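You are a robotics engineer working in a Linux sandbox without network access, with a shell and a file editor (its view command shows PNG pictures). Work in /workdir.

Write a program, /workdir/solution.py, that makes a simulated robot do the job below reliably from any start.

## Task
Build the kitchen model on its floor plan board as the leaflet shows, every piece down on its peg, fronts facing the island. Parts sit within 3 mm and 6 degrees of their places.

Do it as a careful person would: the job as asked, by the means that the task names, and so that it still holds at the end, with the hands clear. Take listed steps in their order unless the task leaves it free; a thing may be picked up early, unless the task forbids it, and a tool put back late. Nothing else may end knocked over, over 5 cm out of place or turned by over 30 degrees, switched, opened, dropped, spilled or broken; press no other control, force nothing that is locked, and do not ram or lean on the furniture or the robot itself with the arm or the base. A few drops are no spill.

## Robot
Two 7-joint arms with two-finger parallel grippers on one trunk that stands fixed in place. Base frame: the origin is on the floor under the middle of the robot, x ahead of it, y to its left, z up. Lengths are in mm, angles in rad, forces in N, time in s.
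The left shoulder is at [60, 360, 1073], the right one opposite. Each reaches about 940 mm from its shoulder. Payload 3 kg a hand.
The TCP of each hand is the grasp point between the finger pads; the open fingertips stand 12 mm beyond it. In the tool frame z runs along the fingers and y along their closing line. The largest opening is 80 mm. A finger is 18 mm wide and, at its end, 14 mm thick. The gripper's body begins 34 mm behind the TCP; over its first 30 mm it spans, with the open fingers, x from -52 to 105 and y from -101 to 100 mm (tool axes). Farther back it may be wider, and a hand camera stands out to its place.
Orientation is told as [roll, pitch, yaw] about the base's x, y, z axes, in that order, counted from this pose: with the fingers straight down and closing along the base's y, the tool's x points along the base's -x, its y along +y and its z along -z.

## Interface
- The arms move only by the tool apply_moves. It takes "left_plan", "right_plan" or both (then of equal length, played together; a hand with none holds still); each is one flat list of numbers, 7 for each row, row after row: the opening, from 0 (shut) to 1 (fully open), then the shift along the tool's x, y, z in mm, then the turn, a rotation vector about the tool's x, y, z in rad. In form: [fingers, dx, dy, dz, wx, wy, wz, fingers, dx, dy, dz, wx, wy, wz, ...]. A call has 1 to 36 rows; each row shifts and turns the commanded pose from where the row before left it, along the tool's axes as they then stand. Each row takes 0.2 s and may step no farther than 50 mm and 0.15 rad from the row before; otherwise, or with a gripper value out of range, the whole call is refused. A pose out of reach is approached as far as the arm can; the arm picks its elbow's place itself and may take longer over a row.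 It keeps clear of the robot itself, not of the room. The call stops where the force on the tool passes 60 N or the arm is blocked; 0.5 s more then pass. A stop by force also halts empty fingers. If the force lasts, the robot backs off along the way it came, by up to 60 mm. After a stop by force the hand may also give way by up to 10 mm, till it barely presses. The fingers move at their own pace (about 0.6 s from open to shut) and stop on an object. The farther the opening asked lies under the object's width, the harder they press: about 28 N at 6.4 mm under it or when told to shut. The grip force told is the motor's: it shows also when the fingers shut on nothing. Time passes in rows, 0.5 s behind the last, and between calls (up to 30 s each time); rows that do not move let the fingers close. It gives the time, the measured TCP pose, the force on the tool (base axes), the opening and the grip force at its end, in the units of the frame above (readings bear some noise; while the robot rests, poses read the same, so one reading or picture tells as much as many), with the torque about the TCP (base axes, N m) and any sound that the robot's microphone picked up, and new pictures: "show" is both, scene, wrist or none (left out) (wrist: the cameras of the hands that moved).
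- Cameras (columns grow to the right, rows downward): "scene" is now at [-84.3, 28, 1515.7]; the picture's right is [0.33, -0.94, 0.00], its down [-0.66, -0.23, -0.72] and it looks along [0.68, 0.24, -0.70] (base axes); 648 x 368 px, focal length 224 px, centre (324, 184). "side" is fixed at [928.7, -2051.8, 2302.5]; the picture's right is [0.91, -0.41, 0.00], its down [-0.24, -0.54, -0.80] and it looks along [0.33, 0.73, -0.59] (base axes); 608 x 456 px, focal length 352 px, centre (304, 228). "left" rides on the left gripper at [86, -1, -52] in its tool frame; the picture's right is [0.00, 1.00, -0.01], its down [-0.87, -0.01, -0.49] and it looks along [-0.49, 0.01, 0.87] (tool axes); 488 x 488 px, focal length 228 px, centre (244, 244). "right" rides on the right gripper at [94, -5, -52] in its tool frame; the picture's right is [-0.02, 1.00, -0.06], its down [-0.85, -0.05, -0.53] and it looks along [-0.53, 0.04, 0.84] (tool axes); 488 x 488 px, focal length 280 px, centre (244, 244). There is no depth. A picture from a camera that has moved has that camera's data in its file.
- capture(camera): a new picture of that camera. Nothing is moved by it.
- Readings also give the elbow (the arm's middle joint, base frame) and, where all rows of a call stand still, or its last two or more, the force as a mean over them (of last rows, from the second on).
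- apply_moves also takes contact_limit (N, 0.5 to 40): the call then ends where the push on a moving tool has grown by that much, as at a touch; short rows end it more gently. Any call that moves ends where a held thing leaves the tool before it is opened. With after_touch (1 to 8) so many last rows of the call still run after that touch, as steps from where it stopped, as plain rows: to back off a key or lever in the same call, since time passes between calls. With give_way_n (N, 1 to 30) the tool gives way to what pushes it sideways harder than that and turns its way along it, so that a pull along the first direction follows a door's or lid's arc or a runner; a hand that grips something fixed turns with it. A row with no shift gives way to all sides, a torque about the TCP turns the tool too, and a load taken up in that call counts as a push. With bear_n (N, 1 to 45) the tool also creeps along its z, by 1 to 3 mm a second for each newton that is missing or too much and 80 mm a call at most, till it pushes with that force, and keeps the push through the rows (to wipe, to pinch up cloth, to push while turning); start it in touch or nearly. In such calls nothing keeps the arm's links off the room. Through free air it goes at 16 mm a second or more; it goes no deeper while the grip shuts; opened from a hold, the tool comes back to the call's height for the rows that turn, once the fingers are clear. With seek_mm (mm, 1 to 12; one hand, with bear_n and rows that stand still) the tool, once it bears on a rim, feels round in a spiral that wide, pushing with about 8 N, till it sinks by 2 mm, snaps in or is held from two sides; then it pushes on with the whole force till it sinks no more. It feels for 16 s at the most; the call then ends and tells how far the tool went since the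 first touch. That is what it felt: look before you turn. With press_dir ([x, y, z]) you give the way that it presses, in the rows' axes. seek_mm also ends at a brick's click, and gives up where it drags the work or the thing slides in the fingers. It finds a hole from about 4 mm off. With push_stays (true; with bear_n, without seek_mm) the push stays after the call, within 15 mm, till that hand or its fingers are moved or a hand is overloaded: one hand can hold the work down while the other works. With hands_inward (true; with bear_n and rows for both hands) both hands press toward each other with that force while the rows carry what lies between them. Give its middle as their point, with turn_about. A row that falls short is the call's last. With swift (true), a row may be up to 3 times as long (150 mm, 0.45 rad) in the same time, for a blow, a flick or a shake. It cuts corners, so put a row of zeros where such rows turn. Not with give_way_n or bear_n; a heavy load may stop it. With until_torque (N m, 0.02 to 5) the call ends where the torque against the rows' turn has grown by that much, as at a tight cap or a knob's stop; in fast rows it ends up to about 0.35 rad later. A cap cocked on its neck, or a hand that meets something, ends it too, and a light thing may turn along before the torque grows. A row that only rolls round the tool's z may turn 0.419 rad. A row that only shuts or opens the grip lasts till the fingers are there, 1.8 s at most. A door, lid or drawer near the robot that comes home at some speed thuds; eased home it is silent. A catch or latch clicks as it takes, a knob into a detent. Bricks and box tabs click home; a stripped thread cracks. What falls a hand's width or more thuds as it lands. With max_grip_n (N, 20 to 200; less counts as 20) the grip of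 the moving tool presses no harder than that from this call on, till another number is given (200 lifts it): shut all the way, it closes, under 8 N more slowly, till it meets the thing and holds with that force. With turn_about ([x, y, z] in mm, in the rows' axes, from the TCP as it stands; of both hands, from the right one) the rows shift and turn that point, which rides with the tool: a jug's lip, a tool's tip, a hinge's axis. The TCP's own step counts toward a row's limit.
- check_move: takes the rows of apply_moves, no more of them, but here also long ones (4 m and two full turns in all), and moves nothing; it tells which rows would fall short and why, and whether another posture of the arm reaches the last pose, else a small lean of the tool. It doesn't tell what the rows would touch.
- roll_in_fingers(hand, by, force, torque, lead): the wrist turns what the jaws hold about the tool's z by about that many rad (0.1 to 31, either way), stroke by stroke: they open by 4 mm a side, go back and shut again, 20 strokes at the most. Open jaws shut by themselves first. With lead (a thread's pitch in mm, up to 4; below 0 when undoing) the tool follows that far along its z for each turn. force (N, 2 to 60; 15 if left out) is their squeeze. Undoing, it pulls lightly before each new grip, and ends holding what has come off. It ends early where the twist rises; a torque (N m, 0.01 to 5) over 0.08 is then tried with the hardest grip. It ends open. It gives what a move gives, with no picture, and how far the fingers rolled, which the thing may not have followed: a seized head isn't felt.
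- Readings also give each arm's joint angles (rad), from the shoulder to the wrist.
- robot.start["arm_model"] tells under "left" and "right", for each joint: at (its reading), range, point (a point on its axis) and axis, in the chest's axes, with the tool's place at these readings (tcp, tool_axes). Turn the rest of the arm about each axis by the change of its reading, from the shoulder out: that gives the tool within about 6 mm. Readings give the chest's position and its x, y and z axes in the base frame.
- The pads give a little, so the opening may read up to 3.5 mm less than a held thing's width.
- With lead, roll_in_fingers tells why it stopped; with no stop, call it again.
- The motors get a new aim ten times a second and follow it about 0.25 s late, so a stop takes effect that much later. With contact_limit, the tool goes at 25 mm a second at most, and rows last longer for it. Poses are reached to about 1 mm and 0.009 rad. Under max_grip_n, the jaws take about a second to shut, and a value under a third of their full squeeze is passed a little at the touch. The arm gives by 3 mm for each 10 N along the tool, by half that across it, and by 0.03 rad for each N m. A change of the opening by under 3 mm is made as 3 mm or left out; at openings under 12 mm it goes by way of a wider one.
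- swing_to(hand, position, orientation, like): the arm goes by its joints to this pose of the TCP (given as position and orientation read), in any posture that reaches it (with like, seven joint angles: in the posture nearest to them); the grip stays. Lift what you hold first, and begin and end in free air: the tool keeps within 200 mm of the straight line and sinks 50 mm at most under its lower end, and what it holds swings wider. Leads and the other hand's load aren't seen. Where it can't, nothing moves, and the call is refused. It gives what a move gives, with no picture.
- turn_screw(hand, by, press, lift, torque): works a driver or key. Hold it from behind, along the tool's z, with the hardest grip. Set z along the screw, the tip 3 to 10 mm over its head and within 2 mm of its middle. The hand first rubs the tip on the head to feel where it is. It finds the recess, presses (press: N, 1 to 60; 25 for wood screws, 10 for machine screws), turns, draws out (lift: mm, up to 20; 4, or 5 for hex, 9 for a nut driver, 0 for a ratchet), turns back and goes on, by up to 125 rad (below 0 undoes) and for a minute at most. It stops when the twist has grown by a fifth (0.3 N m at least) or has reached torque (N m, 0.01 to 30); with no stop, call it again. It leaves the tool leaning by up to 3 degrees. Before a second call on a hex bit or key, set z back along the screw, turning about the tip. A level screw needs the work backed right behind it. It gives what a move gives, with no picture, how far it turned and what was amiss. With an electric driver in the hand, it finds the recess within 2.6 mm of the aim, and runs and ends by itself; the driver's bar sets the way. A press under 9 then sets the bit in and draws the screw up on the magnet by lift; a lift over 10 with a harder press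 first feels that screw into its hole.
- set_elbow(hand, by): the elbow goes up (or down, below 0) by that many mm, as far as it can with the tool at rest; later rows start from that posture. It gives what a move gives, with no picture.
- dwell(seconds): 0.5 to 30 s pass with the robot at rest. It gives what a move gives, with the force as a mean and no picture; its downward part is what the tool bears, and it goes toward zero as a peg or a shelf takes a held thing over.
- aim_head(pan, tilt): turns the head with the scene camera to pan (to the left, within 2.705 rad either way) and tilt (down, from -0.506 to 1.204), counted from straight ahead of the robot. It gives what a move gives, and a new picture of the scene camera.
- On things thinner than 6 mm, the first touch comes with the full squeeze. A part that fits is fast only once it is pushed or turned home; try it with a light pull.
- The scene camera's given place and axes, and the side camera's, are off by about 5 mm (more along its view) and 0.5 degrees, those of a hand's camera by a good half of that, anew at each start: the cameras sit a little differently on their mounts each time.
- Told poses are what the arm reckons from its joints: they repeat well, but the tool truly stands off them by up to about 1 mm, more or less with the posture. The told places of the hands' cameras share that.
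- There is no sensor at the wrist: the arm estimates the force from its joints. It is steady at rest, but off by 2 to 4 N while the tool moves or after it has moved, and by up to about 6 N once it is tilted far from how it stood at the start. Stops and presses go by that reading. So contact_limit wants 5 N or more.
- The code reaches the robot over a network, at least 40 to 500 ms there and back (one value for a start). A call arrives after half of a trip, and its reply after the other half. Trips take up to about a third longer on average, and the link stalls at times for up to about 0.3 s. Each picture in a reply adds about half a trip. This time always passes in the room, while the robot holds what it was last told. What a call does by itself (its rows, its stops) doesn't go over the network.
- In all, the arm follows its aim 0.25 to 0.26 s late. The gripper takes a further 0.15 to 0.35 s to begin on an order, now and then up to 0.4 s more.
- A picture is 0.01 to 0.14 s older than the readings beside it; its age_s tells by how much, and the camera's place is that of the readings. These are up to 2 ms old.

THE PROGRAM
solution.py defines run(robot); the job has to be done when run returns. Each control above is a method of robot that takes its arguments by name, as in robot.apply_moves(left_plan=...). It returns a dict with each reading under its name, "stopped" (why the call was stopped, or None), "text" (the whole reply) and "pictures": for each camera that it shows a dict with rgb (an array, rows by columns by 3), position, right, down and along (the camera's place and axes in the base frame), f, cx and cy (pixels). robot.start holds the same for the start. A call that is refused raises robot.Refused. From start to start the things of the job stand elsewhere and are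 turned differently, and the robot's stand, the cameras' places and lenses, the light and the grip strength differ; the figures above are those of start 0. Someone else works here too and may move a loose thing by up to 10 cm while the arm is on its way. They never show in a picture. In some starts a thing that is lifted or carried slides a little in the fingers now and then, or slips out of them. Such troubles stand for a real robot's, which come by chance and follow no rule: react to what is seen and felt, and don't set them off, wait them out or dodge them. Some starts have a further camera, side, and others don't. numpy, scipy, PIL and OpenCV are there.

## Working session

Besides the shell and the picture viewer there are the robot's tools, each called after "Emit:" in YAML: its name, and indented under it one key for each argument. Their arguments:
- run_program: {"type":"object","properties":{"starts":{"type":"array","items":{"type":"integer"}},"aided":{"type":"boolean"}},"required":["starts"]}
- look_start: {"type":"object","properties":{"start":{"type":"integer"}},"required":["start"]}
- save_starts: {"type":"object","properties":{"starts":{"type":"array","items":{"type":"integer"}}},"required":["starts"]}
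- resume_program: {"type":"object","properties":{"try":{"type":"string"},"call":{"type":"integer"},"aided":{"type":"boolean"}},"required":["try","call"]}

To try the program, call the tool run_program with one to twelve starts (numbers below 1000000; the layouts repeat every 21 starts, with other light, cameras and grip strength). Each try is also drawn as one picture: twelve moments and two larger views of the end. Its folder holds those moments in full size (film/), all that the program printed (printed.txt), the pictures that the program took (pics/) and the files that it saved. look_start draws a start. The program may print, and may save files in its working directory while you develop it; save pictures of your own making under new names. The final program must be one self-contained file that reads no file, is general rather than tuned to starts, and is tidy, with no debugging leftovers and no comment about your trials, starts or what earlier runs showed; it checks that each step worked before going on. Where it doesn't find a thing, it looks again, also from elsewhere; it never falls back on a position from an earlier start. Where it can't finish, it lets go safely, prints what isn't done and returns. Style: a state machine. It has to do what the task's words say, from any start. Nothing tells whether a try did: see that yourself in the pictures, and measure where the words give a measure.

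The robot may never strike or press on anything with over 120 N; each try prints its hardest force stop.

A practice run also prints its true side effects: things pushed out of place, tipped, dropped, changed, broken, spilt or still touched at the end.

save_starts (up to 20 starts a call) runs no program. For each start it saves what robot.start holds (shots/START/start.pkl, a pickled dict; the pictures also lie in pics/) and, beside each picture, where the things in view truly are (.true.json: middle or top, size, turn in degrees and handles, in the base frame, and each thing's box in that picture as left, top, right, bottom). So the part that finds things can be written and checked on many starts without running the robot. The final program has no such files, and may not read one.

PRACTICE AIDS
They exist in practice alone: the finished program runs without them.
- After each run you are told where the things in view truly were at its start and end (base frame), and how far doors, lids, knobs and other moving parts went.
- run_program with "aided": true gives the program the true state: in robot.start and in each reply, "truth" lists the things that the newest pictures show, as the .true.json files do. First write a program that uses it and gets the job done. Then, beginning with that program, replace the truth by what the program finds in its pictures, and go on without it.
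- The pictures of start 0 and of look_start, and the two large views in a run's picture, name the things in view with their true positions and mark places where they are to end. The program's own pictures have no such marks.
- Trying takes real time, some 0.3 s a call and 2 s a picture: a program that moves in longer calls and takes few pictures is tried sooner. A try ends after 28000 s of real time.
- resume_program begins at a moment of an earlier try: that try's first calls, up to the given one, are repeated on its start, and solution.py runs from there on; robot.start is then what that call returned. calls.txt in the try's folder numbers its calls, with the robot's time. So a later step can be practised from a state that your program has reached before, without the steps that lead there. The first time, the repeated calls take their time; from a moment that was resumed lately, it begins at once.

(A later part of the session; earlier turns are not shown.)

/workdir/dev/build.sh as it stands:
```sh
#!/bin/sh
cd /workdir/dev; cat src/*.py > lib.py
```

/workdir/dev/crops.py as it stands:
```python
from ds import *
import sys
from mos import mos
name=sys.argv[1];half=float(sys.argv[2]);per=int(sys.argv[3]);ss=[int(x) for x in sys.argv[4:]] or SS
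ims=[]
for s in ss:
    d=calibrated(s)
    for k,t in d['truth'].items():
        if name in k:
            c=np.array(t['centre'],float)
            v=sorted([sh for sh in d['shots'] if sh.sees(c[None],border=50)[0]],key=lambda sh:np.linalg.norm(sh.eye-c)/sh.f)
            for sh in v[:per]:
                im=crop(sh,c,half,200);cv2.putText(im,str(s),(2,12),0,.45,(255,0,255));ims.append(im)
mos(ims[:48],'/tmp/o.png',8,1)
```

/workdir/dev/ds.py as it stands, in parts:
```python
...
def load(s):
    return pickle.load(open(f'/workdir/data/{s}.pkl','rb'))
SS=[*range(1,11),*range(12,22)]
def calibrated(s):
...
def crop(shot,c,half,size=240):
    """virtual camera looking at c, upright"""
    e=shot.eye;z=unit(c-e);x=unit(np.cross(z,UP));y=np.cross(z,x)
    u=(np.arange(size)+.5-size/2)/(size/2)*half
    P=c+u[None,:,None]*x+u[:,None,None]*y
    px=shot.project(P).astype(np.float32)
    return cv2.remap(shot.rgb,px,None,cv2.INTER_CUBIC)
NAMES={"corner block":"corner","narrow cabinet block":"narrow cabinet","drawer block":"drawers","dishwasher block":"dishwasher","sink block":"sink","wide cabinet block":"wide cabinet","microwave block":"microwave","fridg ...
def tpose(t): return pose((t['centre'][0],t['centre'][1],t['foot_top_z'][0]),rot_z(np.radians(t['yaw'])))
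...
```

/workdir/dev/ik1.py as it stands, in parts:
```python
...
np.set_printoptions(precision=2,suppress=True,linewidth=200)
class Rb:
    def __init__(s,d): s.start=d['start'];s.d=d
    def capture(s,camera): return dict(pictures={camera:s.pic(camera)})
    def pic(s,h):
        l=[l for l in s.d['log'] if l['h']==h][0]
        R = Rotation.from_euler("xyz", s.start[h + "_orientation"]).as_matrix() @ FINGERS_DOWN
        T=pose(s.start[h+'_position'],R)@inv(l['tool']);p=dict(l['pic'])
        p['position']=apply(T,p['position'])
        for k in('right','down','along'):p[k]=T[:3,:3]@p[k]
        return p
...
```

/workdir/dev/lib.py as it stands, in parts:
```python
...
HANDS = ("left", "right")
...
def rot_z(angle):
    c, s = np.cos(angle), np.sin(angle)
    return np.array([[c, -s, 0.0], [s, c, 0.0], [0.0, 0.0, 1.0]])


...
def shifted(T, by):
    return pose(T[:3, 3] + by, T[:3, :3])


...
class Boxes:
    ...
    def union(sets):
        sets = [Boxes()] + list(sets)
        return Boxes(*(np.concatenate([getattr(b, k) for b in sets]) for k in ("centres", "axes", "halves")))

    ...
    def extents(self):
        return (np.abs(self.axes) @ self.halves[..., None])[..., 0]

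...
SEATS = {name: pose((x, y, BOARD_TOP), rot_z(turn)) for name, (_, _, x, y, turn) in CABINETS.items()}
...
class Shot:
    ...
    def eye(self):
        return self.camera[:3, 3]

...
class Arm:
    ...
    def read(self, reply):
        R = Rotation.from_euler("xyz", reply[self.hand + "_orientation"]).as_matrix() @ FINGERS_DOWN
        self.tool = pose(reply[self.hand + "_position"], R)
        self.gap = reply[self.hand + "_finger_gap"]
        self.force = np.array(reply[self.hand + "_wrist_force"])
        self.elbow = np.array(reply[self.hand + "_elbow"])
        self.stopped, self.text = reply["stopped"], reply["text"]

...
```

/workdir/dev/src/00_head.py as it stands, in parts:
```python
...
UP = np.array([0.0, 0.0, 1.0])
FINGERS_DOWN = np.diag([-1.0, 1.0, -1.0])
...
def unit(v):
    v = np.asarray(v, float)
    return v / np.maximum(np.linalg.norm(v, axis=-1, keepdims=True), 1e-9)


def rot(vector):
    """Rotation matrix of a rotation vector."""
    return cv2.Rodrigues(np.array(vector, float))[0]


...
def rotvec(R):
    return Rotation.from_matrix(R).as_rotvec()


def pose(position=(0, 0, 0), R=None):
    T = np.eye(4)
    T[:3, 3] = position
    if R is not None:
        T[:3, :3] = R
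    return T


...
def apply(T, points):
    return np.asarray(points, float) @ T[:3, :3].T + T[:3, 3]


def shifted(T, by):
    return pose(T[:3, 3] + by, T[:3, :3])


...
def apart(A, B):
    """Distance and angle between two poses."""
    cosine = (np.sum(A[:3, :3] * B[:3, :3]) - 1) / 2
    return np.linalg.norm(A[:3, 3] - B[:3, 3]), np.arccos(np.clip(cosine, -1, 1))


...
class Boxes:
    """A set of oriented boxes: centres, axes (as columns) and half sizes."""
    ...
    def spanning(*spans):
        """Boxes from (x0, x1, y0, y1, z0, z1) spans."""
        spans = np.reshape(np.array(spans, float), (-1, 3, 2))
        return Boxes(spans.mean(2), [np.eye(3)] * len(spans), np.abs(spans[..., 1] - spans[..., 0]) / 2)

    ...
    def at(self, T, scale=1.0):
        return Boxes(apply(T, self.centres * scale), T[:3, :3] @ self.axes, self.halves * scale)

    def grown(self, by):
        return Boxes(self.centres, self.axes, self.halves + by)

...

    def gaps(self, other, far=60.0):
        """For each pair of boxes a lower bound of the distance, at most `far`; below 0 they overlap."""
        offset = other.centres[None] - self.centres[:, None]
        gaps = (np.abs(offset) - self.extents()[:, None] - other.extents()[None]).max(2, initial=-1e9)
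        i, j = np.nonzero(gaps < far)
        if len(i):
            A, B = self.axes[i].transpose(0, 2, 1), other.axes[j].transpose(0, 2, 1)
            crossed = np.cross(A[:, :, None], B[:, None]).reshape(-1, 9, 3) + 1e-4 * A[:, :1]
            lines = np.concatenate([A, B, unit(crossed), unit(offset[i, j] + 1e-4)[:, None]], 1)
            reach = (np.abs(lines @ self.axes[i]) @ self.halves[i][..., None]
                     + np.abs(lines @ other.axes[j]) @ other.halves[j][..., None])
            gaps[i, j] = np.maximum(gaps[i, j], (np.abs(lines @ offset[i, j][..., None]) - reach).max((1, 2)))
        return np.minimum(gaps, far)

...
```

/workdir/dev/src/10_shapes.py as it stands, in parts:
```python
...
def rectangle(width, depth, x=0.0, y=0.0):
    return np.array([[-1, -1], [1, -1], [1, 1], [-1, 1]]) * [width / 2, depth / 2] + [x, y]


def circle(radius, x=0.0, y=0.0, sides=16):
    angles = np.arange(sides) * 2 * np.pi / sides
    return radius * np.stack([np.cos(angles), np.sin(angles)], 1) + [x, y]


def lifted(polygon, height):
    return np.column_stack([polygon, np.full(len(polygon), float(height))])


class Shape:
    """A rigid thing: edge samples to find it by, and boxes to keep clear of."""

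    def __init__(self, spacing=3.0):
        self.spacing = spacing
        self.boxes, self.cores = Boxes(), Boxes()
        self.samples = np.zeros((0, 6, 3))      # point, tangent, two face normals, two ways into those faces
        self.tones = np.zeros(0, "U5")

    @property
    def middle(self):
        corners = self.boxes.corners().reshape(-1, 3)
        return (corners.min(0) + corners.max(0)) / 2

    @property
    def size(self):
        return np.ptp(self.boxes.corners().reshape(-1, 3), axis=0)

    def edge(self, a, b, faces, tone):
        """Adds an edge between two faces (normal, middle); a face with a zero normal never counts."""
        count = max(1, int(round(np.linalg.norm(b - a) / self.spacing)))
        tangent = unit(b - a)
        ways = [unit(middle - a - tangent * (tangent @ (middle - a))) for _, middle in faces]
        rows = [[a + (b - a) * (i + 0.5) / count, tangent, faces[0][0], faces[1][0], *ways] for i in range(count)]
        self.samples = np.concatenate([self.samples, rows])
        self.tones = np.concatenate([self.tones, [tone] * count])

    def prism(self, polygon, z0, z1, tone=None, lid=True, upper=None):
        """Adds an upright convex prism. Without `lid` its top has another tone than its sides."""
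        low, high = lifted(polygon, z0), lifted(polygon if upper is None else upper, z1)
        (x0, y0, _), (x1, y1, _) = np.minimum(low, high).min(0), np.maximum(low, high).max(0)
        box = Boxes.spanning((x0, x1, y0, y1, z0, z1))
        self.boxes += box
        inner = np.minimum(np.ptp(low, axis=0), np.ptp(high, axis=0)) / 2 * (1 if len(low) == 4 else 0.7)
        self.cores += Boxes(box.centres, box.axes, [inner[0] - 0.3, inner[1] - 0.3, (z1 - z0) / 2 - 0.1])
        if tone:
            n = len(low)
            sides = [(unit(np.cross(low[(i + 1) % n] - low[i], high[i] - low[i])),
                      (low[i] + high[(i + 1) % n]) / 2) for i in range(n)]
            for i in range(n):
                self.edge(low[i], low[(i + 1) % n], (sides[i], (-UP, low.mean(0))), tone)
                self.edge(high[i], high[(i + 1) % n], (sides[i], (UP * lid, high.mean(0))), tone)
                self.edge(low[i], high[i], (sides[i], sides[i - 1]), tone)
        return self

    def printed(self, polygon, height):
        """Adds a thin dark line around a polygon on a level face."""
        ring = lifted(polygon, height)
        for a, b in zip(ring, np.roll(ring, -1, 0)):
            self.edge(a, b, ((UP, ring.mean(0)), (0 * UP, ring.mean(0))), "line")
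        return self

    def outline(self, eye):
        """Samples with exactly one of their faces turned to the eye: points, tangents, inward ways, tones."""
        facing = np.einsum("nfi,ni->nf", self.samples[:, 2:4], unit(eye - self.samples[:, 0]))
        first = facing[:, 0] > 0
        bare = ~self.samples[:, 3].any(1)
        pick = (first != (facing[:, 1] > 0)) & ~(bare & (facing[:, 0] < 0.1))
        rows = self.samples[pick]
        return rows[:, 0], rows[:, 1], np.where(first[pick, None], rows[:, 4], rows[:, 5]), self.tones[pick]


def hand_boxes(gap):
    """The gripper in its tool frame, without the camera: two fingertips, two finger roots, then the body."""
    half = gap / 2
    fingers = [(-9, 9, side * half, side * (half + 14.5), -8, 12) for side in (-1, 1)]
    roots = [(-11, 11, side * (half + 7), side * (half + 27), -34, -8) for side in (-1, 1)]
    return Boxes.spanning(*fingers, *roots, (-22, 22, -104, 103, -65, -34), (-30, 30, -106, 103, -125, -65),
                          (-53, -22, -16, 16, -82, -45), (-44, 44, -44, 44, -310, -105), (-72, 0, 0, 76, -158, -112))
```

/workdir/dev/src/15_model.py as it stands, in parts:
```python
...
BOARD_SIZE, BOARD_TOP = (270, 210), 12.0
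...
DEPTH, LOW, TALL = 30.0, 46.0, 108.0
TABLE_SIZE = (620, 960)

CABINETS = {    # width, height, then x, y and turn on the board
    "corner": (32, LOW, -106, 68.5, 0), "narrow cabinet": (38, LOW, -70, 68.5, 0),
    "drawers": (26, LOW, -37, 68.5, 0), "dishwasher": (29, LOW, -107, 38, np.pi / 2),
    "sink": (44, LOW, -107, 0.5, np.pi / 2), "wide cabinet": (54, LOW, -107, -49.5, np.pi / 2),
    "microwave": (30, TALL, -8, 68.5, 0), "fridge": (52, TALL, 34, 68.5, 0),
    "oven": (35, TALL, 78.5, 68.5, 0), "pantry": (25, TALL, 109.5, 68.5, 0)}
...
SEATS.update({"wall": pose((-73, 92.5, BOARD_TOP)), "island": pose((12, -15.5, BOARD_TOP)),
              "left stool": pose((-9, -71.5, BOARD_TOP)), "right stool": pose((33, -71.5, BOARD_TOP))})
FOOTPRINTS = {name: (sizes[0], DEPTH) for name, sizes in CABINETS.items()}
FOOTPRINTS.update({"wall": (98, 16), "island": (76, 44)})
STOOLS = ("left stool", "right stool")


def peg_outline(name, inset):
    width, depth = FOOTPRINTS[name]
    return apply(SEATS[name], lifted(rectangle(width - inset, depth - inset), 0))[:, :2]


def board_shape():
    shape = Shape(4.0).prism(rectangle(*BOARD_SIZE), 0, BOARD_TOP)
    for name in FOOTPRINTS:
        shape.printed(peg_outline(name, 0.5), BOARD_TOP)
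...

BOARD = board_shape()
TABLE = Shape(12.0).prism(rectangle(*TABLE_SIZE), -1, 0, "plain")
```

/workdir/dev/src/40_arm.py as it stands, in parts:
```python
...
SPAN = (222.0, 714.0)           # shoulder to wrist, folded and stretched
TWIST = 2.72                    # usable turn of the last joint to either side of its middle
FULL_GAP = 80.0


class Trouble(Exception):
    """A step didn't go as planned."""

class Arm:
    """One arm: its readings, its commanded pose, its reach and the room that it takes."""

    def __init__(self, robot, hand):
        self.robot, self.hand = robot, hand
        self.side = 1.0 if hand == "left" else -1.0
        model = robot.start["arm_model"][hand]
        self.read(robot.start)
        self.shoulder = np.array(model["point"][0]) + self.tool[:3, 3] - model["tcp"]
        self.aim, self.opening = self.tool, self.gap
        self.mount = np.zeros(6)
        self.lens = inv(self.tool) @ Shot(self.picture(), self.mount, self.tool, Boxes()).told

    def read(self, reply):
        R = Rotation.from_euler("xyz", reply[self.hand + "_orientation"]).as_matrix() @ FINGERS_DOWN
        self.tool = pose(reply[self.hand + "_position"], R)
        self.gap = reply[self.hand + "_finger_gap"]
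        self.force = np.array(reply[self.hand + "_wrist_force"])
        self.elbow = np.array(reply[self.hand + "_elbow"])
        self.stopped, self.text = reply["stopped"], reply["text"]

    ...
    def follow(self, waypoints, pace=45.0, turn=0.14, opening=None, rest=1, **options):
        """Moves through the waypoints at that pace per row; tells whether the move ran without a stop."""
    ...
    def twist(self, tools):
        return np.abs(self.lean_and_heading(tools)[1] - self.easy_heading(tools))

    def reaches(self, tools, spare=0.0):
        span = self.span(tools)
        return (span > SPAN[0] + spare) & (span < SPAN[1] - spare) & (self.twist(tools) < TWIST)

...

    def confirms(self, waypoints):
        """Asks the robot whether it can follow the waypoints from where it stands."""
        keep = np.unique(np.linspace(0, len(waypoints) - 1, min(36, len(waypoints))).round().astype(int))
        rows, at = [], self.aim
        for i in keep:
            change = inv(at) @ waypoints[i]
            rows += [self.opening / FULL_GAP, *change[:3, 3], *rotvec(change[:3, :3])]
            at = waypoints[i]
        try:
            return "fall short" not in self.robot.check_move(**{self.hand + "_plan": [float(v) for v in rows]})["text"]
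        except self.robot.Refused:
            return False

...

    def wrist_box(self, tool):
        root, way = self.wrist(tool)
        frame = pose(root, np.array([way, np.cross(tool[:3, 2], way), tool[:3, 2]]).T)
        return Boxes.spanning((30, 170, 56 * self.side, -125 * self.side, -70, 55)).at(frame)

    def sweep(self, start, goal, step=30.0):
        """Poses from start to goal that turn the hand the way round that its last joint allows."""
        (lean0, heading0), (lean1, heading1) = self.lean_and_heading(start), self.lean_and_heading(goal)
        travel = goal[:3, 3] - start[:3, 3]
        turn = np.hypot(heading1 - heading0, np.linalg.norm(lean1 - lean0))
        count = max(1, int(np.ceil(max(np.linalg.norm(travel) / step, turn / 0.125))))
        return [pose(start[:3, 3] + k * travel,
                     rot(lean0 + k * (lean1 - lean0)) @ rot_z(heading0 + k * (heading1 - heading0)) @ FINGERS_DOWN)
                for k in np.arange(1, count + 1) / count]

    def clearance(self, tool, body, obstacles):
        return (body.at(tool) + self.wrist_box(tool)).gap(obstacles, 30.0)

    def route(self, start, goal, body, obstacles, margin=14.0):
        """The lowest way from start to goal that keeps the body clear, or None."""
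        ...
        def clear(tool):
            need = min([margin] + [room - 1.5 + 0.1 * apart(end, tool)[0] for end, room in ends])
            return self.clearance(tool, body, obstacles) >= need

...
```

```bash
cd /workdir/dev
python3 - <<'EOF'
s=open('src/00_head.py').read()
s=s.replace('''    def gaps(self, other, far=60.0):''','''    def distances(self, points):
        """How far each point is from the nearest box."""
        local = np.einsum("pbi,bij->pbj", points[:, None] - self.centres, self.axes)
        return np.linalg.norm(np.maximum(np.abs(local) - self.halves, 0), axis=2).min(1, initial=1e3)

    def gaps(self, other, far=60.0):''')
open('src/00_head.py','w').write(s)

s=open('src/10_shapes.py').read()
a=s.index('class Shape:');b=s.index('    def outline(')
s=s[:a]+'''class Shape:
    """A rigid thing: edges, skin and marks to find it by, and boxes to keep clear of."""

    def __init__(self, spacing=3.0):
        self.spacing = spacing
        self.boxes, self.cores = Boxes(), Boxes()
        self.samples = np.zeros((0, 6, 3))      # point, tangent, two face normals, two ways into those faces
        self.tones = np.zeros(0, "U5")
        self.skin, self.skin_tones = np.zeros((0, 2, 3)), np.zeros(0, "U5")     # point and normal
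        self.marks = None                       # points of a printed face, its normal, and which points are light
        self.hull = np.zeros((0, 3))

    @property
    def middle(self):
        return (self.hull.min(0) + self.hull.max(0)) / 2

    @property
    def size(self):
        return np.ptp(self.hull, axis=0)

    def edge(self, a, b, faces, tone):
        """Adds an edge between two faces (normal, middle); a face with a zero normal never counts."""
        faces = sorted(faces, key=lambda face: not face[0].any())
        count = max(1, int(round(np.linalg.norm(b - a) / self.spacing)))
        tangent = unit(b - a)
        ways = [unit(middle - a - tangent * (tangent @ (middle - a))) for _, middle in faces]
        rows = [[a + (b - a) * (i + 0.5) / count, tangent, faces[0][0], faces[1][0], *ways] for i in range(count)]
        self.samples = np.concatenate([self.samples, rows])
        self.tones = np.concatenate([self.tones, [tone] * count])

    def cover(self, points, normal, tone):
        self.skin = np.concatenate([self.skin, [[point, normal] for point in points]])
        self.skin_tones = np.concatenate([self.skin_tones, [tone] * len(points)])

    def prism(self, polygon, z0, z1, tone=None, joined=(0, 0, 0), upper=None):
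        """Adds an upright convex prism. Its face towards `joined` lies against a part of another tone."""
        low, high = lifted(polygon, z0), lifted(polygon if upper is None else upper, z1)
        (x0, y0, _), (x1, y1, _) = np.minimum(low, high).min(0), np.maximum(low, high).max(0)
        box = Boxes.spanning((x0, x1, y0, y1, z0, z1))
        self.boxes += box
        self.hull = np.concatenate([self.hull, low, high])
        inner = np.minimum(np.ptp(low, axis=0), np.ptp(high, axis=0)) / 2 * (1 if len(low) == 4 else 0.7)
        self.cores += Boxes(box.centres, box.axes, [inner[0] - 0.3, inner[1] - 0.3, (z1 - z0) / 2 - 0.1])
        if not tone:
            return self
        quads = np.stack([low, np.roll(low, -1, 0), np.roll(high, -1, 0), high], 1)
        faces = []
        for corners in (*quads, low[::-1], high):
            normal = unit(np.cross(corners[1] - corners[0], corners[-1] - corners[0]))
            shown = normal @ joined < 0.9
            faces.append((normal * shown, corners.mean(0)))
            if shown:
                self.cover(spread_over(corners, 3 * self.spacing), normal, tone)
        if tone != "stone":
            for i, (a, b, c, d) in enumerate(quads):
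                self.edge(a, b, (faces[i], faces[-2]), tone)
                self.edge(d, c, (faces[i], faces[-1]), tone)
                self.edge(a, d, (faces[i], faces[(i - 1) % len(quads)]), tone)
        return self

    def printed(self, polygon, height, tone="line"):
        """Adds the rim of a patch, or a thin dark line around it, on a level face."""
        ring = lifted(polygon, height)
        for a, b in zip(ring, np.roll(ring, -1, 0)):
            self.edge(a, b, ((UP, ring.mean(0)), (0 * UP, ring.mean(0))), tone)
        return self

    def fronted(self, patches, top):
        """Adds a front's pattern. Each patch (x, width, z0, z1) turns dark to light, or light to dark again."""
        half = self.size[0] / 2 - 2
        x, z = (v.ravel() for v in np.meshgrid(np.arange(-half, half + 0.1, 1.0), np.arange(3, top - 2, 1.0)))
        light = sum((np.abs(x - at) <= width / 2) & (z >= z0) & (z <= z1) for at, width, z0, z1 in patches) % 2
        self.marks = np.column_stack([x, np.full(len(x), self.hull[:, 1].min()), z]), np.array([0, -1.0, 0]), light
        near = np.linalg.norm(self.skin[:, None, 0] - self.marks[0][light > 0], axis=2).min(1) < 2
        self.skin, self.skin_tones = self.skin[~near], self.skin_tones[~near]
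        return self

'''+s[b:]
s=s.replace('''class Shape:''','''def spread_over(corners, step):
    """Points spread over a flat convex face."""
    if len(corners) > 4:
        middle = corners.mean(0)
        return np.concatenate([[middle], 0.7 * corners[::2] + 0.3 * middle, 0.4 * corners[1::2] + 0.6 * middle])
    a, b, c, d = corners
    across, upward = (max(1, round(np.linalg.norm(side) / step)) for side in (b - a, d - a))
    return np.array([(1 - v) * (a + u * (b - a)) + v * (d + u * (c - d))
                     for u in (np.arange(across) + 0.5) / across for v in (np.arange(upward) + 0.5) / upward])


class Shape:''',1)
s=s.replace("(-72, 0, 0, 76, -158, -112)","(-72, 0, -76, 76, -158, -112)")
open('src/10_shapes.py','w').write(s)

s=open('src/15_model.py').read()
s=s.replace("TABLE_SIZE = (620, 960)","TABLE_SIZE = (606, 958)")
s=s.replace('''              "left stool": pose''','''              "slab": pose((12, -19, BOARD_TOP + 37)), "hob": pose((12, -4.5, BOARD_TOP + 47.5)),
              "bowl": pose((12, -31.7, BOARD_TOP + 47.5)),
              "left stool": pose''')
s=s.replace('''STOOLS = ("left stool", "right stool")
''','''STOOLS = ("left stool", "right stool")
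ORDER = ("corner", "narrow cabinet", "drawers", "dishwasher", "sink", "wide cabinet", "wall", "microwave", "fridge",
         "oven", "pantry", "island", "slab", "bowl", "hob", *STOOLS)
FRONTS = {      # handles and panels: x, width, lower and upper end
    "narrow cabinet": [(-3.5, 2, 25, 38), (3.5, 2, 25, 38)], "sink": [(-3.5, 2, 25, 38), (3.5, 2, 25, 38)],
    "drawers": [(0, 13, 35, 37), (0, 13, 22, 24), (0, 13, 10, 12)], "dishwasher": [(0, 27, 4.5, 36)],
    "wide cabinet": [(-13, 2, 25, 38), (5, 2, 25, 38), (23, 2, 25, 38)], "pantry": [(8, 2, 42, 64)],
    "microwave": [(0, 27, 55, 79), (-2.8, 16, 60.5, 74), (9, 4, 60.5, 74)],
    "oven": [(0, 32, 16.5, 81), (0, 22, 51, 66), (0, 22, 23, 37.5)],
    "fridge": [(0, 48, 91, 104), (0, 2, 5, 90.5), (-3.5, 2, 43, 64), (3.5, 2, 43, 64)]}
''')
a=s.index('BOARD = board_shape()')
s=s[:a]+'''def cabinet_shape(name):
    width, height = CABINETS[name][:2]
    outline = rectangle(width, DEPTH)
    if height == TALL:
        shape, top = Shape().prism(outline, 0, TALL, "dark"), TALL
    else:
        top = LOW - 3.5
        shape = Shape().prism(outline, 0, top, "dark", UP).prism(outline, top, LOW, "stone", -UP)
    return shape.fronted(FRONTS[name], top) if name in FRONTS else shape


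def slab_shape():
    x = np.linspace(-41, 41, 7)
    plate = np.concatenate([np.column_stack([x, -28.5 + 7 * (x / 41) ** 2]),
                            [[41.1, 3], [41, 28.5], [14, 28.6], [-14, 28.6], [-41, 28.5], [-41.1, 3]]])
    return (Shape(2.0).prism(rectangle(54, 26, 0, 3.5), 0, 6).prism(plate, 6, 10.5, "stone")
            .prism(rectangle(35, 12, 0, 14.5), 10.5, 15, "wood").prism(circle(2.5, 0, -12.7, 8), 10.5, 15, "wood"))


def hob_shape():
    shape = Shape(2.5).prism(rectangle(50, 24), 0, 9, "plain").printed(rectangle(11.5, 18), 9, "dark")
    for x, y in itertools.product((-15, 15), (-5, 5)):
        shape.printed(circle(4.3, x, y, 8), 9, "dark")
    return shape


SHAPES = {name: cabinet_shape(name) for name in CABINETS}
SHAPES.update({
    "wall": Shape(4.0).prism(rectangle(98, 16), 0, TALL, "plain").prism(rectangle(98, 14, 0, -15), 68, TALL, "dark",
                                                                        (0, 1, 0)),
    "island": Shape().prism(rectangle(76, 44), 0, 43, "dark"), "slab": slab_shape(), "hob": hob_shape(),
    "bowl": Shape().prism(circle(7), 0, 15, "blue", upper=circle(9)),
    "rest": Shape(4.0).prism(rectangle(107, 53.5), 0, 12, "wood").prism(rectangle(87, 5), 12, 28)})
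SHAPES.update(dict.fromkeys(STOOLS, Shape().prism(circle(9.5), 0, 9, "plain").prism(circle(2.5, sides=8), 9, 31, "plain")
                            .prism(circle(10), 31, 38, "red")))
BOARD = board_shape()
TABLE = Shape(12.0).prism(rectangle(*TABLE_SIZE), -1, 0, "plain")
LEAFLET = Boxes.spanning((0, 160, -485, -15, 0, 310)).at(pose((55, 0, 0), rot([0, 0.52, 0])))
ROOM = LEAFLET + Boxes.spanning(        # in the table's frame: the room's wall and the neighbouring tables' things
    (-1500, 1500, 478, 700, -700, 1500), (-200, 900, -900, -560, -40, 320), (303, 900, -900, 480, -40, 320))
'''
open('src/15_model.py','w').write(s)
EOF
sh build.sh; python3 crops.py "stool" 28 2 1 2 3 4 5 6 7 8 9 10 12 13 14 15 16 17| head; python3 - <<'EOF'
from PIL import Image
a=Image.open('/tmp/o.png').crop((0,0,1600,400))
import os
os.system('python3 crops.py bowl 18 2 10 12 16 17 7 8 13 14');b=Image.open('/tmp/o.png').crop((0,0,1600,400))
M=Image.new('RGB',(1600,800));M.paste(a,(0,0));M.paste(b,(0,400));M.save('/tmp/o.png')
EOF
```

```text
(no output)
```

View /tmp/o.png

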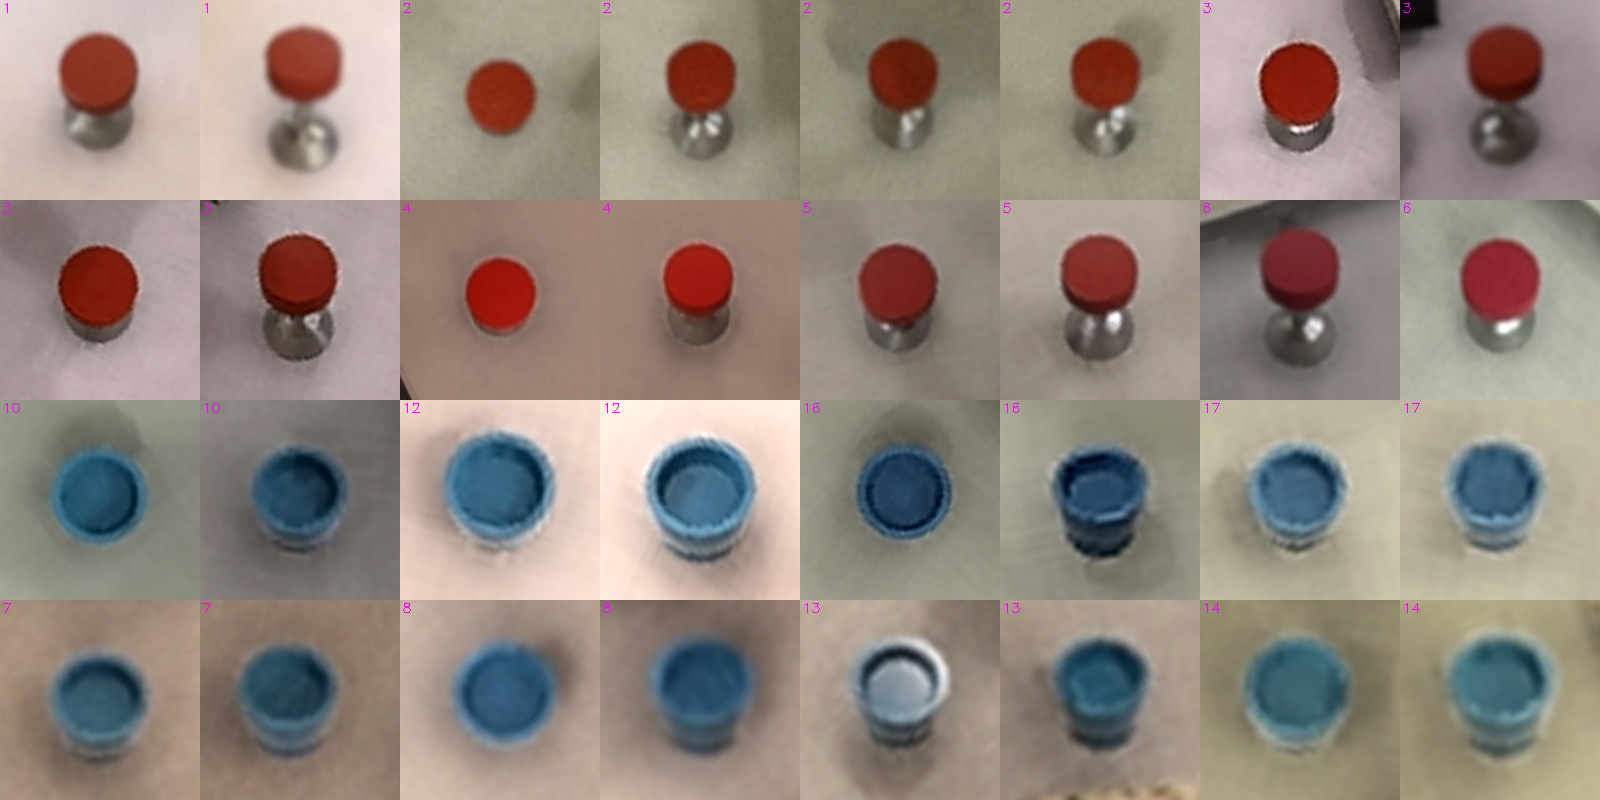

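```bash
cd /workdir/dev; python3 - <<'EOF'
s=open('src/00_head.py').read()
s=s.replace('''    def grown(self, by):''','''    def at_each(self, poses):
        """Copies of the boxes at each of the poses, pose after pose."""
        R = poses[:, None, :3, :3]
        return Boxes((R @ self.centres[..., None])[..., 0] + poses[:, None, :3, 3], R @ self.axes,
                     np.tile(self.halves, (len(poses), 1)))

    def grown(self, by):''')
s=s.replace('''    return pose(T[:3, 3] + by, T[:3, :3])''','''    return pose(by) @ T''')
open('src/00_head.py','w').write(s)

s=open('src/15_model.py').read()
s=s.replace('''def slab_shape():''','''def island_shape():
    shape = Shape().prism(rectangle(76, 44), 0, 43, "dark")
    rims = [span for side in (-1, 1) for span in ((27.5 * side, 38 * side, -22, 22, 36, 43),
                                                  (-38, 38, 13.8 * side, 22 * side, 36, 43))]
    shape.boxes = Boxes.spanning((-38, 38, -22, 22, 0, 36.5), *rims)
    return shape


def slab_shape():''').replace('''Shape().prism(rectangle(76, 44), 0, 43, "dark"), "slab"''','''island_shape(), "slab"''')
s=s.replace('''Shape().prism(circle(7), 0, 15, "blue", upper=circle(9))''','''Shape().prism(circle(7.5), 0, 8, "blue").prism(circle(9), 8, 15, "blue")''')
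open('src/15_model.py','w').write(s)

s=open('src/40_arm.py').read()
s=s.replace('''        model = robot.start["arm_model"][hand]
        self.read(robot.start)
        self.shoulder = np.array(model["point"][0]) + self.tool[:3, 3] - model["tcp"]
        self.aim, self.opening = self.tool, self.gap
''','''        self.model = {key: np.array(value) for key, value in robot.start["arm_model"][hand].items()}
        self.chest = pose(robot.start["chest position"])
        self.shoulder = apply(self.chest, self.model["point"][0])
        self.read(robot.start)
        self.aim, self.opening = self.tool, min(self.gap, FULL_GAP)
''')
s=s.replace('''        self.elbow = np.array(reply[self.hand + "_elbow"])
''','''        self.joints = np.array(reply[self.hand + "_joint angles"])
        self.reply = reply  #DEV
''')
s=s.replace('''    def confirms(self, waypoints):''','''    def chain(self, joints):
        """The tool pose at these joint angles, the Jacobian (m, rad), and each joint's axis and point."""
        R, shift, axes, points = np.eye(3), self.chest[:3, 3], np.zeros((7, 3)), np.zeros((7, 3))
        for i, turn in enumerate(joints - self.model["at"]):
            axes[i], points[i] = R @ self.model["axis"][i], R @ self.model["point"][i] + shift
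            step = rot(axes[i] * turn)
            R, shift = step @ R, step @ (shift - points[i]) + points[i]
        tool = pose(R @ self.model["tcp"] + shift, R @ self.model["tool_axes"].T)
        return tool, np.vstack([np.cross(axes, tool[:3, 3] - points).T / 1000, axes.T]), axes, points

    def solve(self, joints, target):
        """The nearest joint angles that put the tool at a pose close by, or None."""
        low, high = self.model["range"].T
        free = np.ones(7)
        for _ in range(8):
            tool, slopes, _, _ = self.chain(joints)
            turn = cv2.Rodrigues(target[:3, :3] @ tool[:3, :3].T)[0].ravel()
            error = np.concatenate([(target[:3, 3] - tool[:3, 3]) / 1000, turn])
            if np.abs(error).max() < 4e-4:
                return joints
            slopes = slopes * free
            wanted = joints + slopes.T @ np.linalg.solve(slopes @ slopes.T + 1e-5 * np.eye(6), error)
            joints = np.clip(wanted, low + 0.01, high - 0.01)
            free *= joints == wanted
        return None

    def link_room(self, joints, obstacles):
        """How far the arm's links, taken as balls, stay from the obstacles."""
        _, _, axes, points = self.chain(joints)
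        elbow, wrist = points[3], points[4]
        forearm = axes[4] * np.sign(axes[4] @ (elbow - wrist))
        balls = np.array([points[2], elbow + 45 * axes[3], elbow - 45 * axes[3], wrist + 320 * forearm,
                          wrist + 220 * forearm, wrist + 110 * forearm - self.side * 60 * axes[5],
                          wrist - self.side * 72 * axes[5], wrist])
        return obstacles.distances(balls).min() - LINK_RADIUS

    def swivel(self, joints):
        """How far the elbow stands beside the upright plane through shoulder and wrist."""
        points = self.chain(joints)[3]
        return (points[3] - points[0]) @ unit(np.cross(UP, points[4] - points[0]))

    def postures(self, joints, obstacles):
        """This posture, then those that the elbow can swing to while the tool rests, the most upright first."""
        if abs(self.swivel(joints)) < 110:
            yield joints
        tool, found = self.chain(joints)[0], [joints]
        need = min(LINK_MARGIN, self.link_room(joints, obstacles))
        for sense in (-1, 1):
            q, way = joints, sense * np.linalg.svd(self.chain(joints)[1])[2][-1]
            for _ in range(10):
                idle = np.linalg.svd(self.chain(q)[1])[2][-1]
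                way = idle * np.sign(idle @ way)
                q = self.solve(np.clip(q + 0.25 * way, *self.model["range"].T), tool)
                if q is None or self.link_room(q, obstacles) < need or abs(q[2]) > max(1.5, abs(joints[2])):
                    break
                found.append(q)
        yield from sorted(found, key=lambda q: abs(self.swivel(q)) + 40 * abs(q[2]) + 30 * abs(q[4])
                          - 1.5 * min(self.link_room(q, obstacles), 70))

    def track(self, joints, way, obstacles):
        """The postures in which the arm would follow the way, as far as it reaches and stays clear."""
        need, passed = min(LINK_MARGIN, self.link_room(joints, obstacles) - 1), []
        for tool in way:
            joints = self.solve(joints, tool)
            if joints is None or self.link_room(joints, obstacles) < need:
                break
            passed.append(joints)
        return passed

    def legs(self, joints, way, obstacles, beyond=()):
        """Splits a way into legs (posture to start in, poses, last posture) that keep the links clear, or None.

        The poses beyond its end have to be open to the arm without a further change of posture.
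        """
        legs = []
        while len(legs) < 5:
            best = (joints, [])
            for posture in self.postures(joints, obstacles):
                passed = self.track(posture, [*way, *beyond], obstacles)
                if len(passed) == len(way) + len(beyond):
                    return legs + [(posture, way, passed[-1])]
                best = max(best, (posture, passed), key=lambda option: len(option[1]))
            count = min(len(best[1]) - 1, len(way))
            if count < 1:
                break
            joints = best[1][count - 1]
            legs.append((best[0], way[:count], joints))
            way = way[count:]
        return None

    def take_posture(self, joints):
        """Swings the elbow in small steps, so that the tool stays where it is."""
        start = self.joints
        count = int(np.ceil(np.abs(joints - start).max() / 0.4 - 0.15))
        orientation = Rotation.from_matrix(self.aim[:3, :3] @ FINGERS_DOWN).as_euler("xyz")
        for i in range(count):
            like = start + (joints - start) * (i + 1) / count
            self.read(self.robot.swing_to(hand=self.hand, position=self.aim[:3, 3].tolist(),
                                          orientation=orientation.tolist(), like=like.tolist()))
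            log("swing", self.hand, like, self.joints, apart(self.aim, self.tool), self.text.split("\\n")[0])  #DEV

    def travel(self, goal, body, obstacles, beyond=(), pace=45.0):
        """Goes to the goal by a clear way, ready for the poses beyond it."""
        way = self.route(self.aim, goal, body, obstacles)
        legs = way and self.legs(self.joints, way, obstacles, beyond)
        if not legs:
            log("no way", way is None, self.aim[:3, 3], goal[:3, 3], self.joints)  #DEV
            raise NoWay(f"the {self.hand} arm has no clear way")
        for posture, poses, _ in legs:
            self.take_posture(posture)
            if poses and not self.confirms(poses):
                raise NoWay(f"the {self.hand} arm doesn't reach")
            if poses and not self.follow(poses, pace):
                raise Trouble(f"the {self.hand} arm was stopped on its way: {self.stopped}")

    def confirms(self, waypoints):''')
s=s.replace('''FULL_GAP = 80.0
''','''FULL_GAP = 80.0
LINK_RADIUS, LINK_MARGIN = 58.0, 14.0
''').replace('''class Arm:''','''class NoWay(Trouble):
    """The arm can't get to a pose."""


class Arm:''')
open('src/40_arm.py','w').write(s)
EOF
cat > src/01_dev.py <<'EOF'
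import sys, time, pickle  #DEV
np.set_printoptions(precision=2, suppress=True, linewidth=200)  #DEV
LOG = [sys.stdout]  #DEV
def log(*a):  #DEV
    print(*[np.round(x, 3) if isinstance(x, (float, tuple)) else x for x in a], file=LOG[0], flush=True)  #DEV
def six(T):  #DEV
    return np.concatenate([T[:3, 3], np.degrees(rotvec(T[:3, :3]))])  #DEV
EOF
sh build.sh; python3 - <<'EOF'
s=open('ik1.py').read()
a=s.index('class Rb');b=s.index('def fk')
open('ds.py','a').write(s[a:b])
EOF
cat > t2.py <<'EOF'
from ds import *
TT=pickle.load(open('../data/tables.pkl','rb'))
for s,q in ((4,[-0.873, 0.59, 0.873, 1.822, -0.552, 0.976, -1.672]),(4,[-1.372, 0.559, 1.745, 2.531, -0.764, 0.869, -2.896]),(17,[-0.48, 0.787, 0.714, 1.475, -0.555, 1.087, -2.211])):
    a=Arm(Rb(load(s)),'left');q=np.array(q);t=time.time()
    print(a.link_room(q,ROOM.at(TT[s])),a.chain(q)[0][:3,3],a.swivel(q))
    for p in list(a.postures(q,ROOM.at(TT[s])))[:4]: print('  ',p,a.link_room(p,ROOM.at(TT[s])),a.swivel(p))
    print(time.time()-t)
EOF
python3 t2.py
```

```text
-4.47620327321502 [697.21 430.   946.53] 96.00026354762343
   [-0.87  0.59  0.87  1.82 -0.55  0.98 -1.67] -4.47620327321502 96.00026354762343
   [-0.17  0.41  0.07  1.85 -0.05  0.88 -1.98] 90.78337667466297 6.396632556425242
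   [-0.02  0.41 -0.1   1.85  0.04  0.88 -2.04] 107.76942962621985 -8.804159413493634
   [-0.33  0.42  0.24  1.85 -0.14  0.88 -1.93] 73.7505580938766 21.828493485525193
0.01694512367248535
-13.243015682895617 [465.37 188.7  941.62] 161.34392865328198
   [-1.37  0.56  1.75  2.53 -0.76  0.87 -2.9 ] -13.243015682895617 161.34392865328198
0.0045108795166015625
-11.865970073315196 [770.39 319.89 928.72] 80.16147325266276
   [-0.48  0.79  0.71  1.48 -0.56  1.09 -2.21] -11.865970073315196 80.16147325266276
   [ 0.13  0.65 -0.09  1.5   0.06  1.   -2.54] 84.72301038440978 -9.800420252009006
   [-0.    0.65  0.07  1.5  -0.06  1.   -2.47] 64.80559061918186 7.73591996915532
   [ 0.26  0.66 -0.26  1.5   0.18  1.   -2.6 ] 105.22559021193877 -27.461320875013477
0.018253564834594727
```

```bash
cd /workdir/dev; sed -i 's/need = min(LINK_MARGIN, self.link_room(joints, obstacles))$/need = min(LINK_MARGIN, self.link_room(joints, obstacles) - 3)/' src/40_arm.py
cat > src/50_grips.py <<'EOF'


# ---------------------------------------------------------------- grips

PAD = np.array([[x, z] for x in np.linspace(-8, 8, 7) for z in np.linspace(-5.5, 11.5, 18)])
FLIP = pose(R=rot_z(np.pi))


def grip_zones(name):
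    """Pairs of opposite faces to hold a piece by: closing axis, span of the part between them, and a cost."""
    if name in CABINETS:
        half, height = CABINETS[name][0] / 2, CABINETS[name][1]
        return [(axis, (-half, half, -DEPTH / 2, DEPTH / 2, 0, height), 0) for axis in range(3)]
    if name in STOOLS:
        return [(0, (-10, 10, -5, 5, 31, 38), 0), (0, (-9.5, 9.5, -5, 5, 0, 7), 2), (2, (-7, 7, -7, 7, 0, 38), 1)]
    return {"wall": [(1, (-49, 49, -22, 8, 68, TALL), 0), (1, (-49, 49, -8, 8, 0, 64), 0.3)],
            "island": [(1, (-38, 38, -22, 22, 0, 43), 0), (0, (27.5, 38, -11, 11, 36.5, 43), 1)],
            "slab": [(0, (-17.5, 17.5, 8.5, 20.5, 10.5, 15), 0.5), (1, (-9, 9, 8.5, 20.5, 10.5, 15), 1),
                     (1, (-9, 9, -28.5, 28.5, 1, 12), 0), (2, (-26, 26, -9, 6, 0, 10.5), 1)],
            "hob": [(axis, (-25, 25, -12, 12, 0, 9), 0) for axis in range(3)],
            "bowl": [(0, (-9, 9, -5, 5, 3, 15), 0), (2, (-6, 6, -6, 6, 0, 15), 1)]}[name]


def zone_grips(axis, span):
    """Tool poses in the piece's frame that put the pads on a zone, and the share of the pad that bears."""
    plane = [i for i in range(3) if i != axis]
    low, high = span[plane].T
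    spots = [[(a + b) / 2] + [end + way * inset for inset in (8, 20) if b - a > 2 * inset + 9
                              for end, way in ((a, 1), (b, -1))] for a, b in zip(low, high)]
    for angle, spot in itertools.product(np.radians(np.arange(0, 360, 15)), itertools.product(*spots)):
        along = np.zeros(3)
        along[plane] = np.cos(angle), np.sin(angle)
        R = np.array([np.cross(np.eye(3)[axis], along), np.eye(3)[axis], along]).T
        sideways, ahead = R[plane, 0], R[plane, 2]
        room = np.where(ahead > 0, high - spot, spot - low) - 9 * np.abs(sideways) - 1.0
        limits = (np.abs(ahead) > 0.6) & ((high - low > 12) | (np.abs(ahead) >= np.abs(ahead).max()))
        tcp = span.mean(1)
        tcp[plane] = spot + ahead * (min(9, *(room[limits] / np.abs(ahead[limits]))) - 12)
        pad = tcp[plane] + PAD @ [sideways, ahead]
        yield pose(tcp, R), np.all((pad > low) & (pad < high), 1).mean()


class Grips:
    """The ways to hold one piece."""

    def __init__(self, name, scale):
        self.shape = SHAPES[name]
        self.boxes, self.middle = self.shape.boxes.at(np.eye(4), scale), self.shape.middle * scale
        turns = 24 if name in ("bowl", *STOOLS) else 2 if name in ("corner", "island", "hob") else 1
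        self.alike = np.array([pose(R=rot_z(2 * np.pi * i / turns)) for i in range(turns)])
        rows = []
        for axis, span, cost in grip_zones(name):
            span = np.reshape(span, (3, 2)) * scale
            width = np.ptp(span[axis])
            if width < FULL_GAP - 12:
                poses, bearing = map(np.array, zip(*zone_grips(axis, span)))
                rows += [(T @ turn, width, cost + 1.5 * (1 - share / bearing.max())) for turn in (np.eye(4), FLIP)
                         for T, share in zip(poses, bearing) if share > 0.45 * bearing.max()]
        self.poses, self.widths, self.costs = map(np.array, zip(*rows))
        self.fitting = {}

    def fit(self, arm):
        """Which grips leave the hand's body clear of the piece itself."""
        if arm.hand not in self.fitting:
            fits = np.zeros(len(self.poses), bool)
            for width in set(self.widths):
                pick, body = self.widths == width, arm.body(width + 6)
                gaps = body.at_each(self.poses[pick]).gaps(self.boxes, 4.0).min(1).reshape(-1, len(body))
                fits[pick] = (gaps[:, :4].min(1) > 0.3) & (gaps[:, 4:].min(1) > 3)
            self.fitting[arm.hand] = fits
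        return self.fitting[arm.hand]

    def rate(self, arm, T, obstacles, floor, among=True):
        """The cost of each grip on the piece at T (infinite where the arm can't), and the tool pose for it."""
        tools = T @ self.alike[:, None] @ self.poses
        lean = np.arccos(np.clip(-tools[..., 2, 2], -1, 1))
        usable = self.fit(arm) & among & (lean < 1.1) & (np.abs(tools[..., 2, 1]) < 0.72) & arm.reaches(tools)
        usable &= arm.reaches(shifted(tools, 50 * UP))
        costs = np.full(usable.shape, np.inf)
        for width in set(self.widths[usable.any(0)]):
            pick = usable & (self.widths == width)
            chosen, body = tools[pick], arm.body(width + 7)
            hands = body.at_each(chosen)
            gaps = hands.gaps(obstacles, 14.0).min(1, initial=14.0).reshape(-1, len(body))
            heights = (hands.centres[:, 2] - hands.extents()[:, 2] - floor).reshape(-1, len(body))
            fingers, rest = gaps[:, :4].min(1), np.minimum(gaps, heights)[:, 4:].min(1)
            rest = np.minimum(rest, arm.wrist_boxes(chosen).gaps(obstacles, 14.0).min(1, initial=14.0))
            lever = np.cross(apply(T, self.middle) - chosen[:, :3, 3], UP)
            span = arm.span(chosen)
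            cost = (2.0 * lean[pick] + np.abs(np.sum(lever * chosen[:, :3, 1], 1)) / 15
                    + np.maximum(0, 8 - fingers) / 5 + (14 - rest) / 8 + 0.12 * arm.twist(chosen) ** 2
                    + np.maximum(0, 20 - np.minimum(span - SPAN[0], SPAN[1] - span)) / 20)
            costs[pick] = np.where((fingers > 0.8) & (rest > 3.5) & (heights.min(1) > 0.5), cost, np.inf)
        best = costs.argmin(0), np.arange(len(self.poses))
        return costs[best] + self.costs, tools[best]
EOF
python3 - <<'EOF'
s=open('src/40_arm.py').read()
a=s.index('    def wrist_box(');b=s.index('    def sweep(')
s=s[:a]+'''    def wrist_boxes(self, tools):
        root, way = self.wrist(tools)
        frames = tools.copy()
        frames[:, :3] = np.stack([way, np.cross(tools[:, :3, 2], way), tools[:, :3, 2], root], -1)
        return Boxes.spanning((30, 150, 56 * self.side, -120 * self.side, -70, 55)).at_each(frames)

'''+s[b:]
s=s.replace("self.wrist_box(tool)","self.wrist_boxes(tool[None])")
open('src/40_arm.py','w').write(s)
EOF
sh build.sh
cat >> ds.py <<'EOF'
TT=pickle.load(open('/workdir/data/tables.pkl','rb'))
def true_poses(truth,sc):
    P={};st=list(STOOLS)
    for t in truth:
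        n=NAMES.get(t['name'])
        if n is None or t['tilt']>5: continue
        T=tpose(t)
        if n=='wall': T=T@pose((0,7*sc,0))
        if n=='stool':
            if not st: continue
            n=st.pop()
        P[n]=T
    return P
EOF
cat > t3.py <<'EOF'
from ds import *
for s in SS:
    d=calibrated(s);sc=d['scale'];B=d['board'];arms=[Arm(Rb(d),h) for h in HANDS]
    P=true_poses(d['truth'].values(),sc);P.pop('board');out=[];t0=time.time()
    for n in ORDER:
        seat=B@pose(SEATS[n][:3,3]*sc,SEATS[n][:3,:3])
        G=Grips(n,sc)
        ob=ROOM.at(TT[s])+BOARD.boxes.at(B,sc)+Boxes.union(SHAPES[k].boxes.at(T,sc) for k,T in P.items() if k!=n)
        F=np.array([G.rate(a,seat,ob,B[2,3])[0] for a in arms])
        if not np.isfinite(F).any(): out.append(n+':NOSEAT')
        elif n in P:
            K=np.array([G.rate(a,P[n],ob,B[2,3])[0] for a in arms])
            w=lambda X:''.join(h[0] for h,x in zip(HANDS,X) if np.isfinite(x).any())
            if not np.isfinite(K).any(): out.append(n+':NOPICK')
            elif not np.isfinite(K+F).any(): out.append(n+':'+w(K)+'>'+w(F))
        P[n]=seat
    print(s,out,round(time.time()-t0,1))
EOF
python3 t3.py
```

```text
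1 ['corner:l>l', 'dishwasher:lr>l', 'sink:NOSEAT', 'wide cabinet:NOSEAT', 'fridge:l>lr', 'oven:lr>lr'] 2.3
2 ['narrow cabinet:NOPICK', 'drawers:NOPICK', 'slab:lr>l', 'hob:NOPICK', 'left stool:NOPICK', 'right stool:NOPICK'] 1.6
3 ['corner:NOPICK', 'narrow cabinet:l>l', 'sink:lr>l', 'oven:l>lr'] 1.8
4 ['narrow cabinet:NOPICK', 'drawers:NOPICK', 'wide cabinet:r>lr', 'fridge:lr>lr', 'slab:lr>lr'] 1.7
5 ['dishwasher:l>l', 'microwave:l>l', 'oven:l>l', 'slab:NOPICK', 'hob:lr>l'] 1.7
6 ['drawers:l>lr', 'microwave:l>lr', 'slab:lr>lr'] 1.9
7 ['narrow cabinet:l>lr', 'sink:NOPICK', 'microwave:NOPICK', 'island:NOSEAT', 'slab:NOPICK'] 1.4
8 ['corner:NOPICK', 'drawers:r>l', 'island:NOSEAT', 'slab:NOSEAT', 'hob:r>l'] 1.4
9 ['narrow cabinet:r>lr', 'dishwasher:lr>lr', 'fridge:l>lr', 'oven:lr>lr', 'bowl:NOPICK'] 1.9
10 ['drawers:lr>lr', 'wall:NOPICK'] 1.3
12 ['narrow cabinet:NOSEAT', 'drawers:l>l', 'sink:lr>lr'] 1.8
13 ['corner:NOPICK', 'dishwasher:NOSEAT', 'sink:NOSEAT', 'slab:lr>lr', 'hob:NOPICK'] 1.4
14 ['corner:NOPICK', 'narrow cabinet:r>l', 'microwave:NOPICK', 'oven:l>l', 'pantry:l>l', 'slab:r>l'] 1.4
15 ['narrow cabinet:NOSEAT', 'drawers:NOSEAT', 'wide cabinet:lr>lr', 'slab:lr>lr'] 1.8
16 ['narrow cabinet:l>l', 'drawers:l>lr', 'dishwasher:r>lr', 'slab:lr>lr'] 1.3
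17 [] 1.4
18 ['corner:NOPICK', 'drawers:lr>lr', 'wall:NOPICK', 'oven:l>lr', 'pantry:l>lr', 'bowl:NOPICK', 'hob:r>lr'] 1.5
19 ['corner:r>l', 'narrow cabinet:NOSEAT', 'drawers:NOPICK', 'sink:l>l', 'wide cabinet:NOSEAT', 'wall:NOPICK', 'oven:l>lr', 'pantry:l>r', 'left stool:NOPICK'] 1.3
20 ['fridge:l>lr', 'bowl:NOPICK'] 1.5
21 ['microwave:l>l', 'fridge:l>l', 'oven:l>l', 'pantry:l>l', 'island:lr>l', 'slab:NOSEAT', 'hob:NOPICK'] 1.2
```

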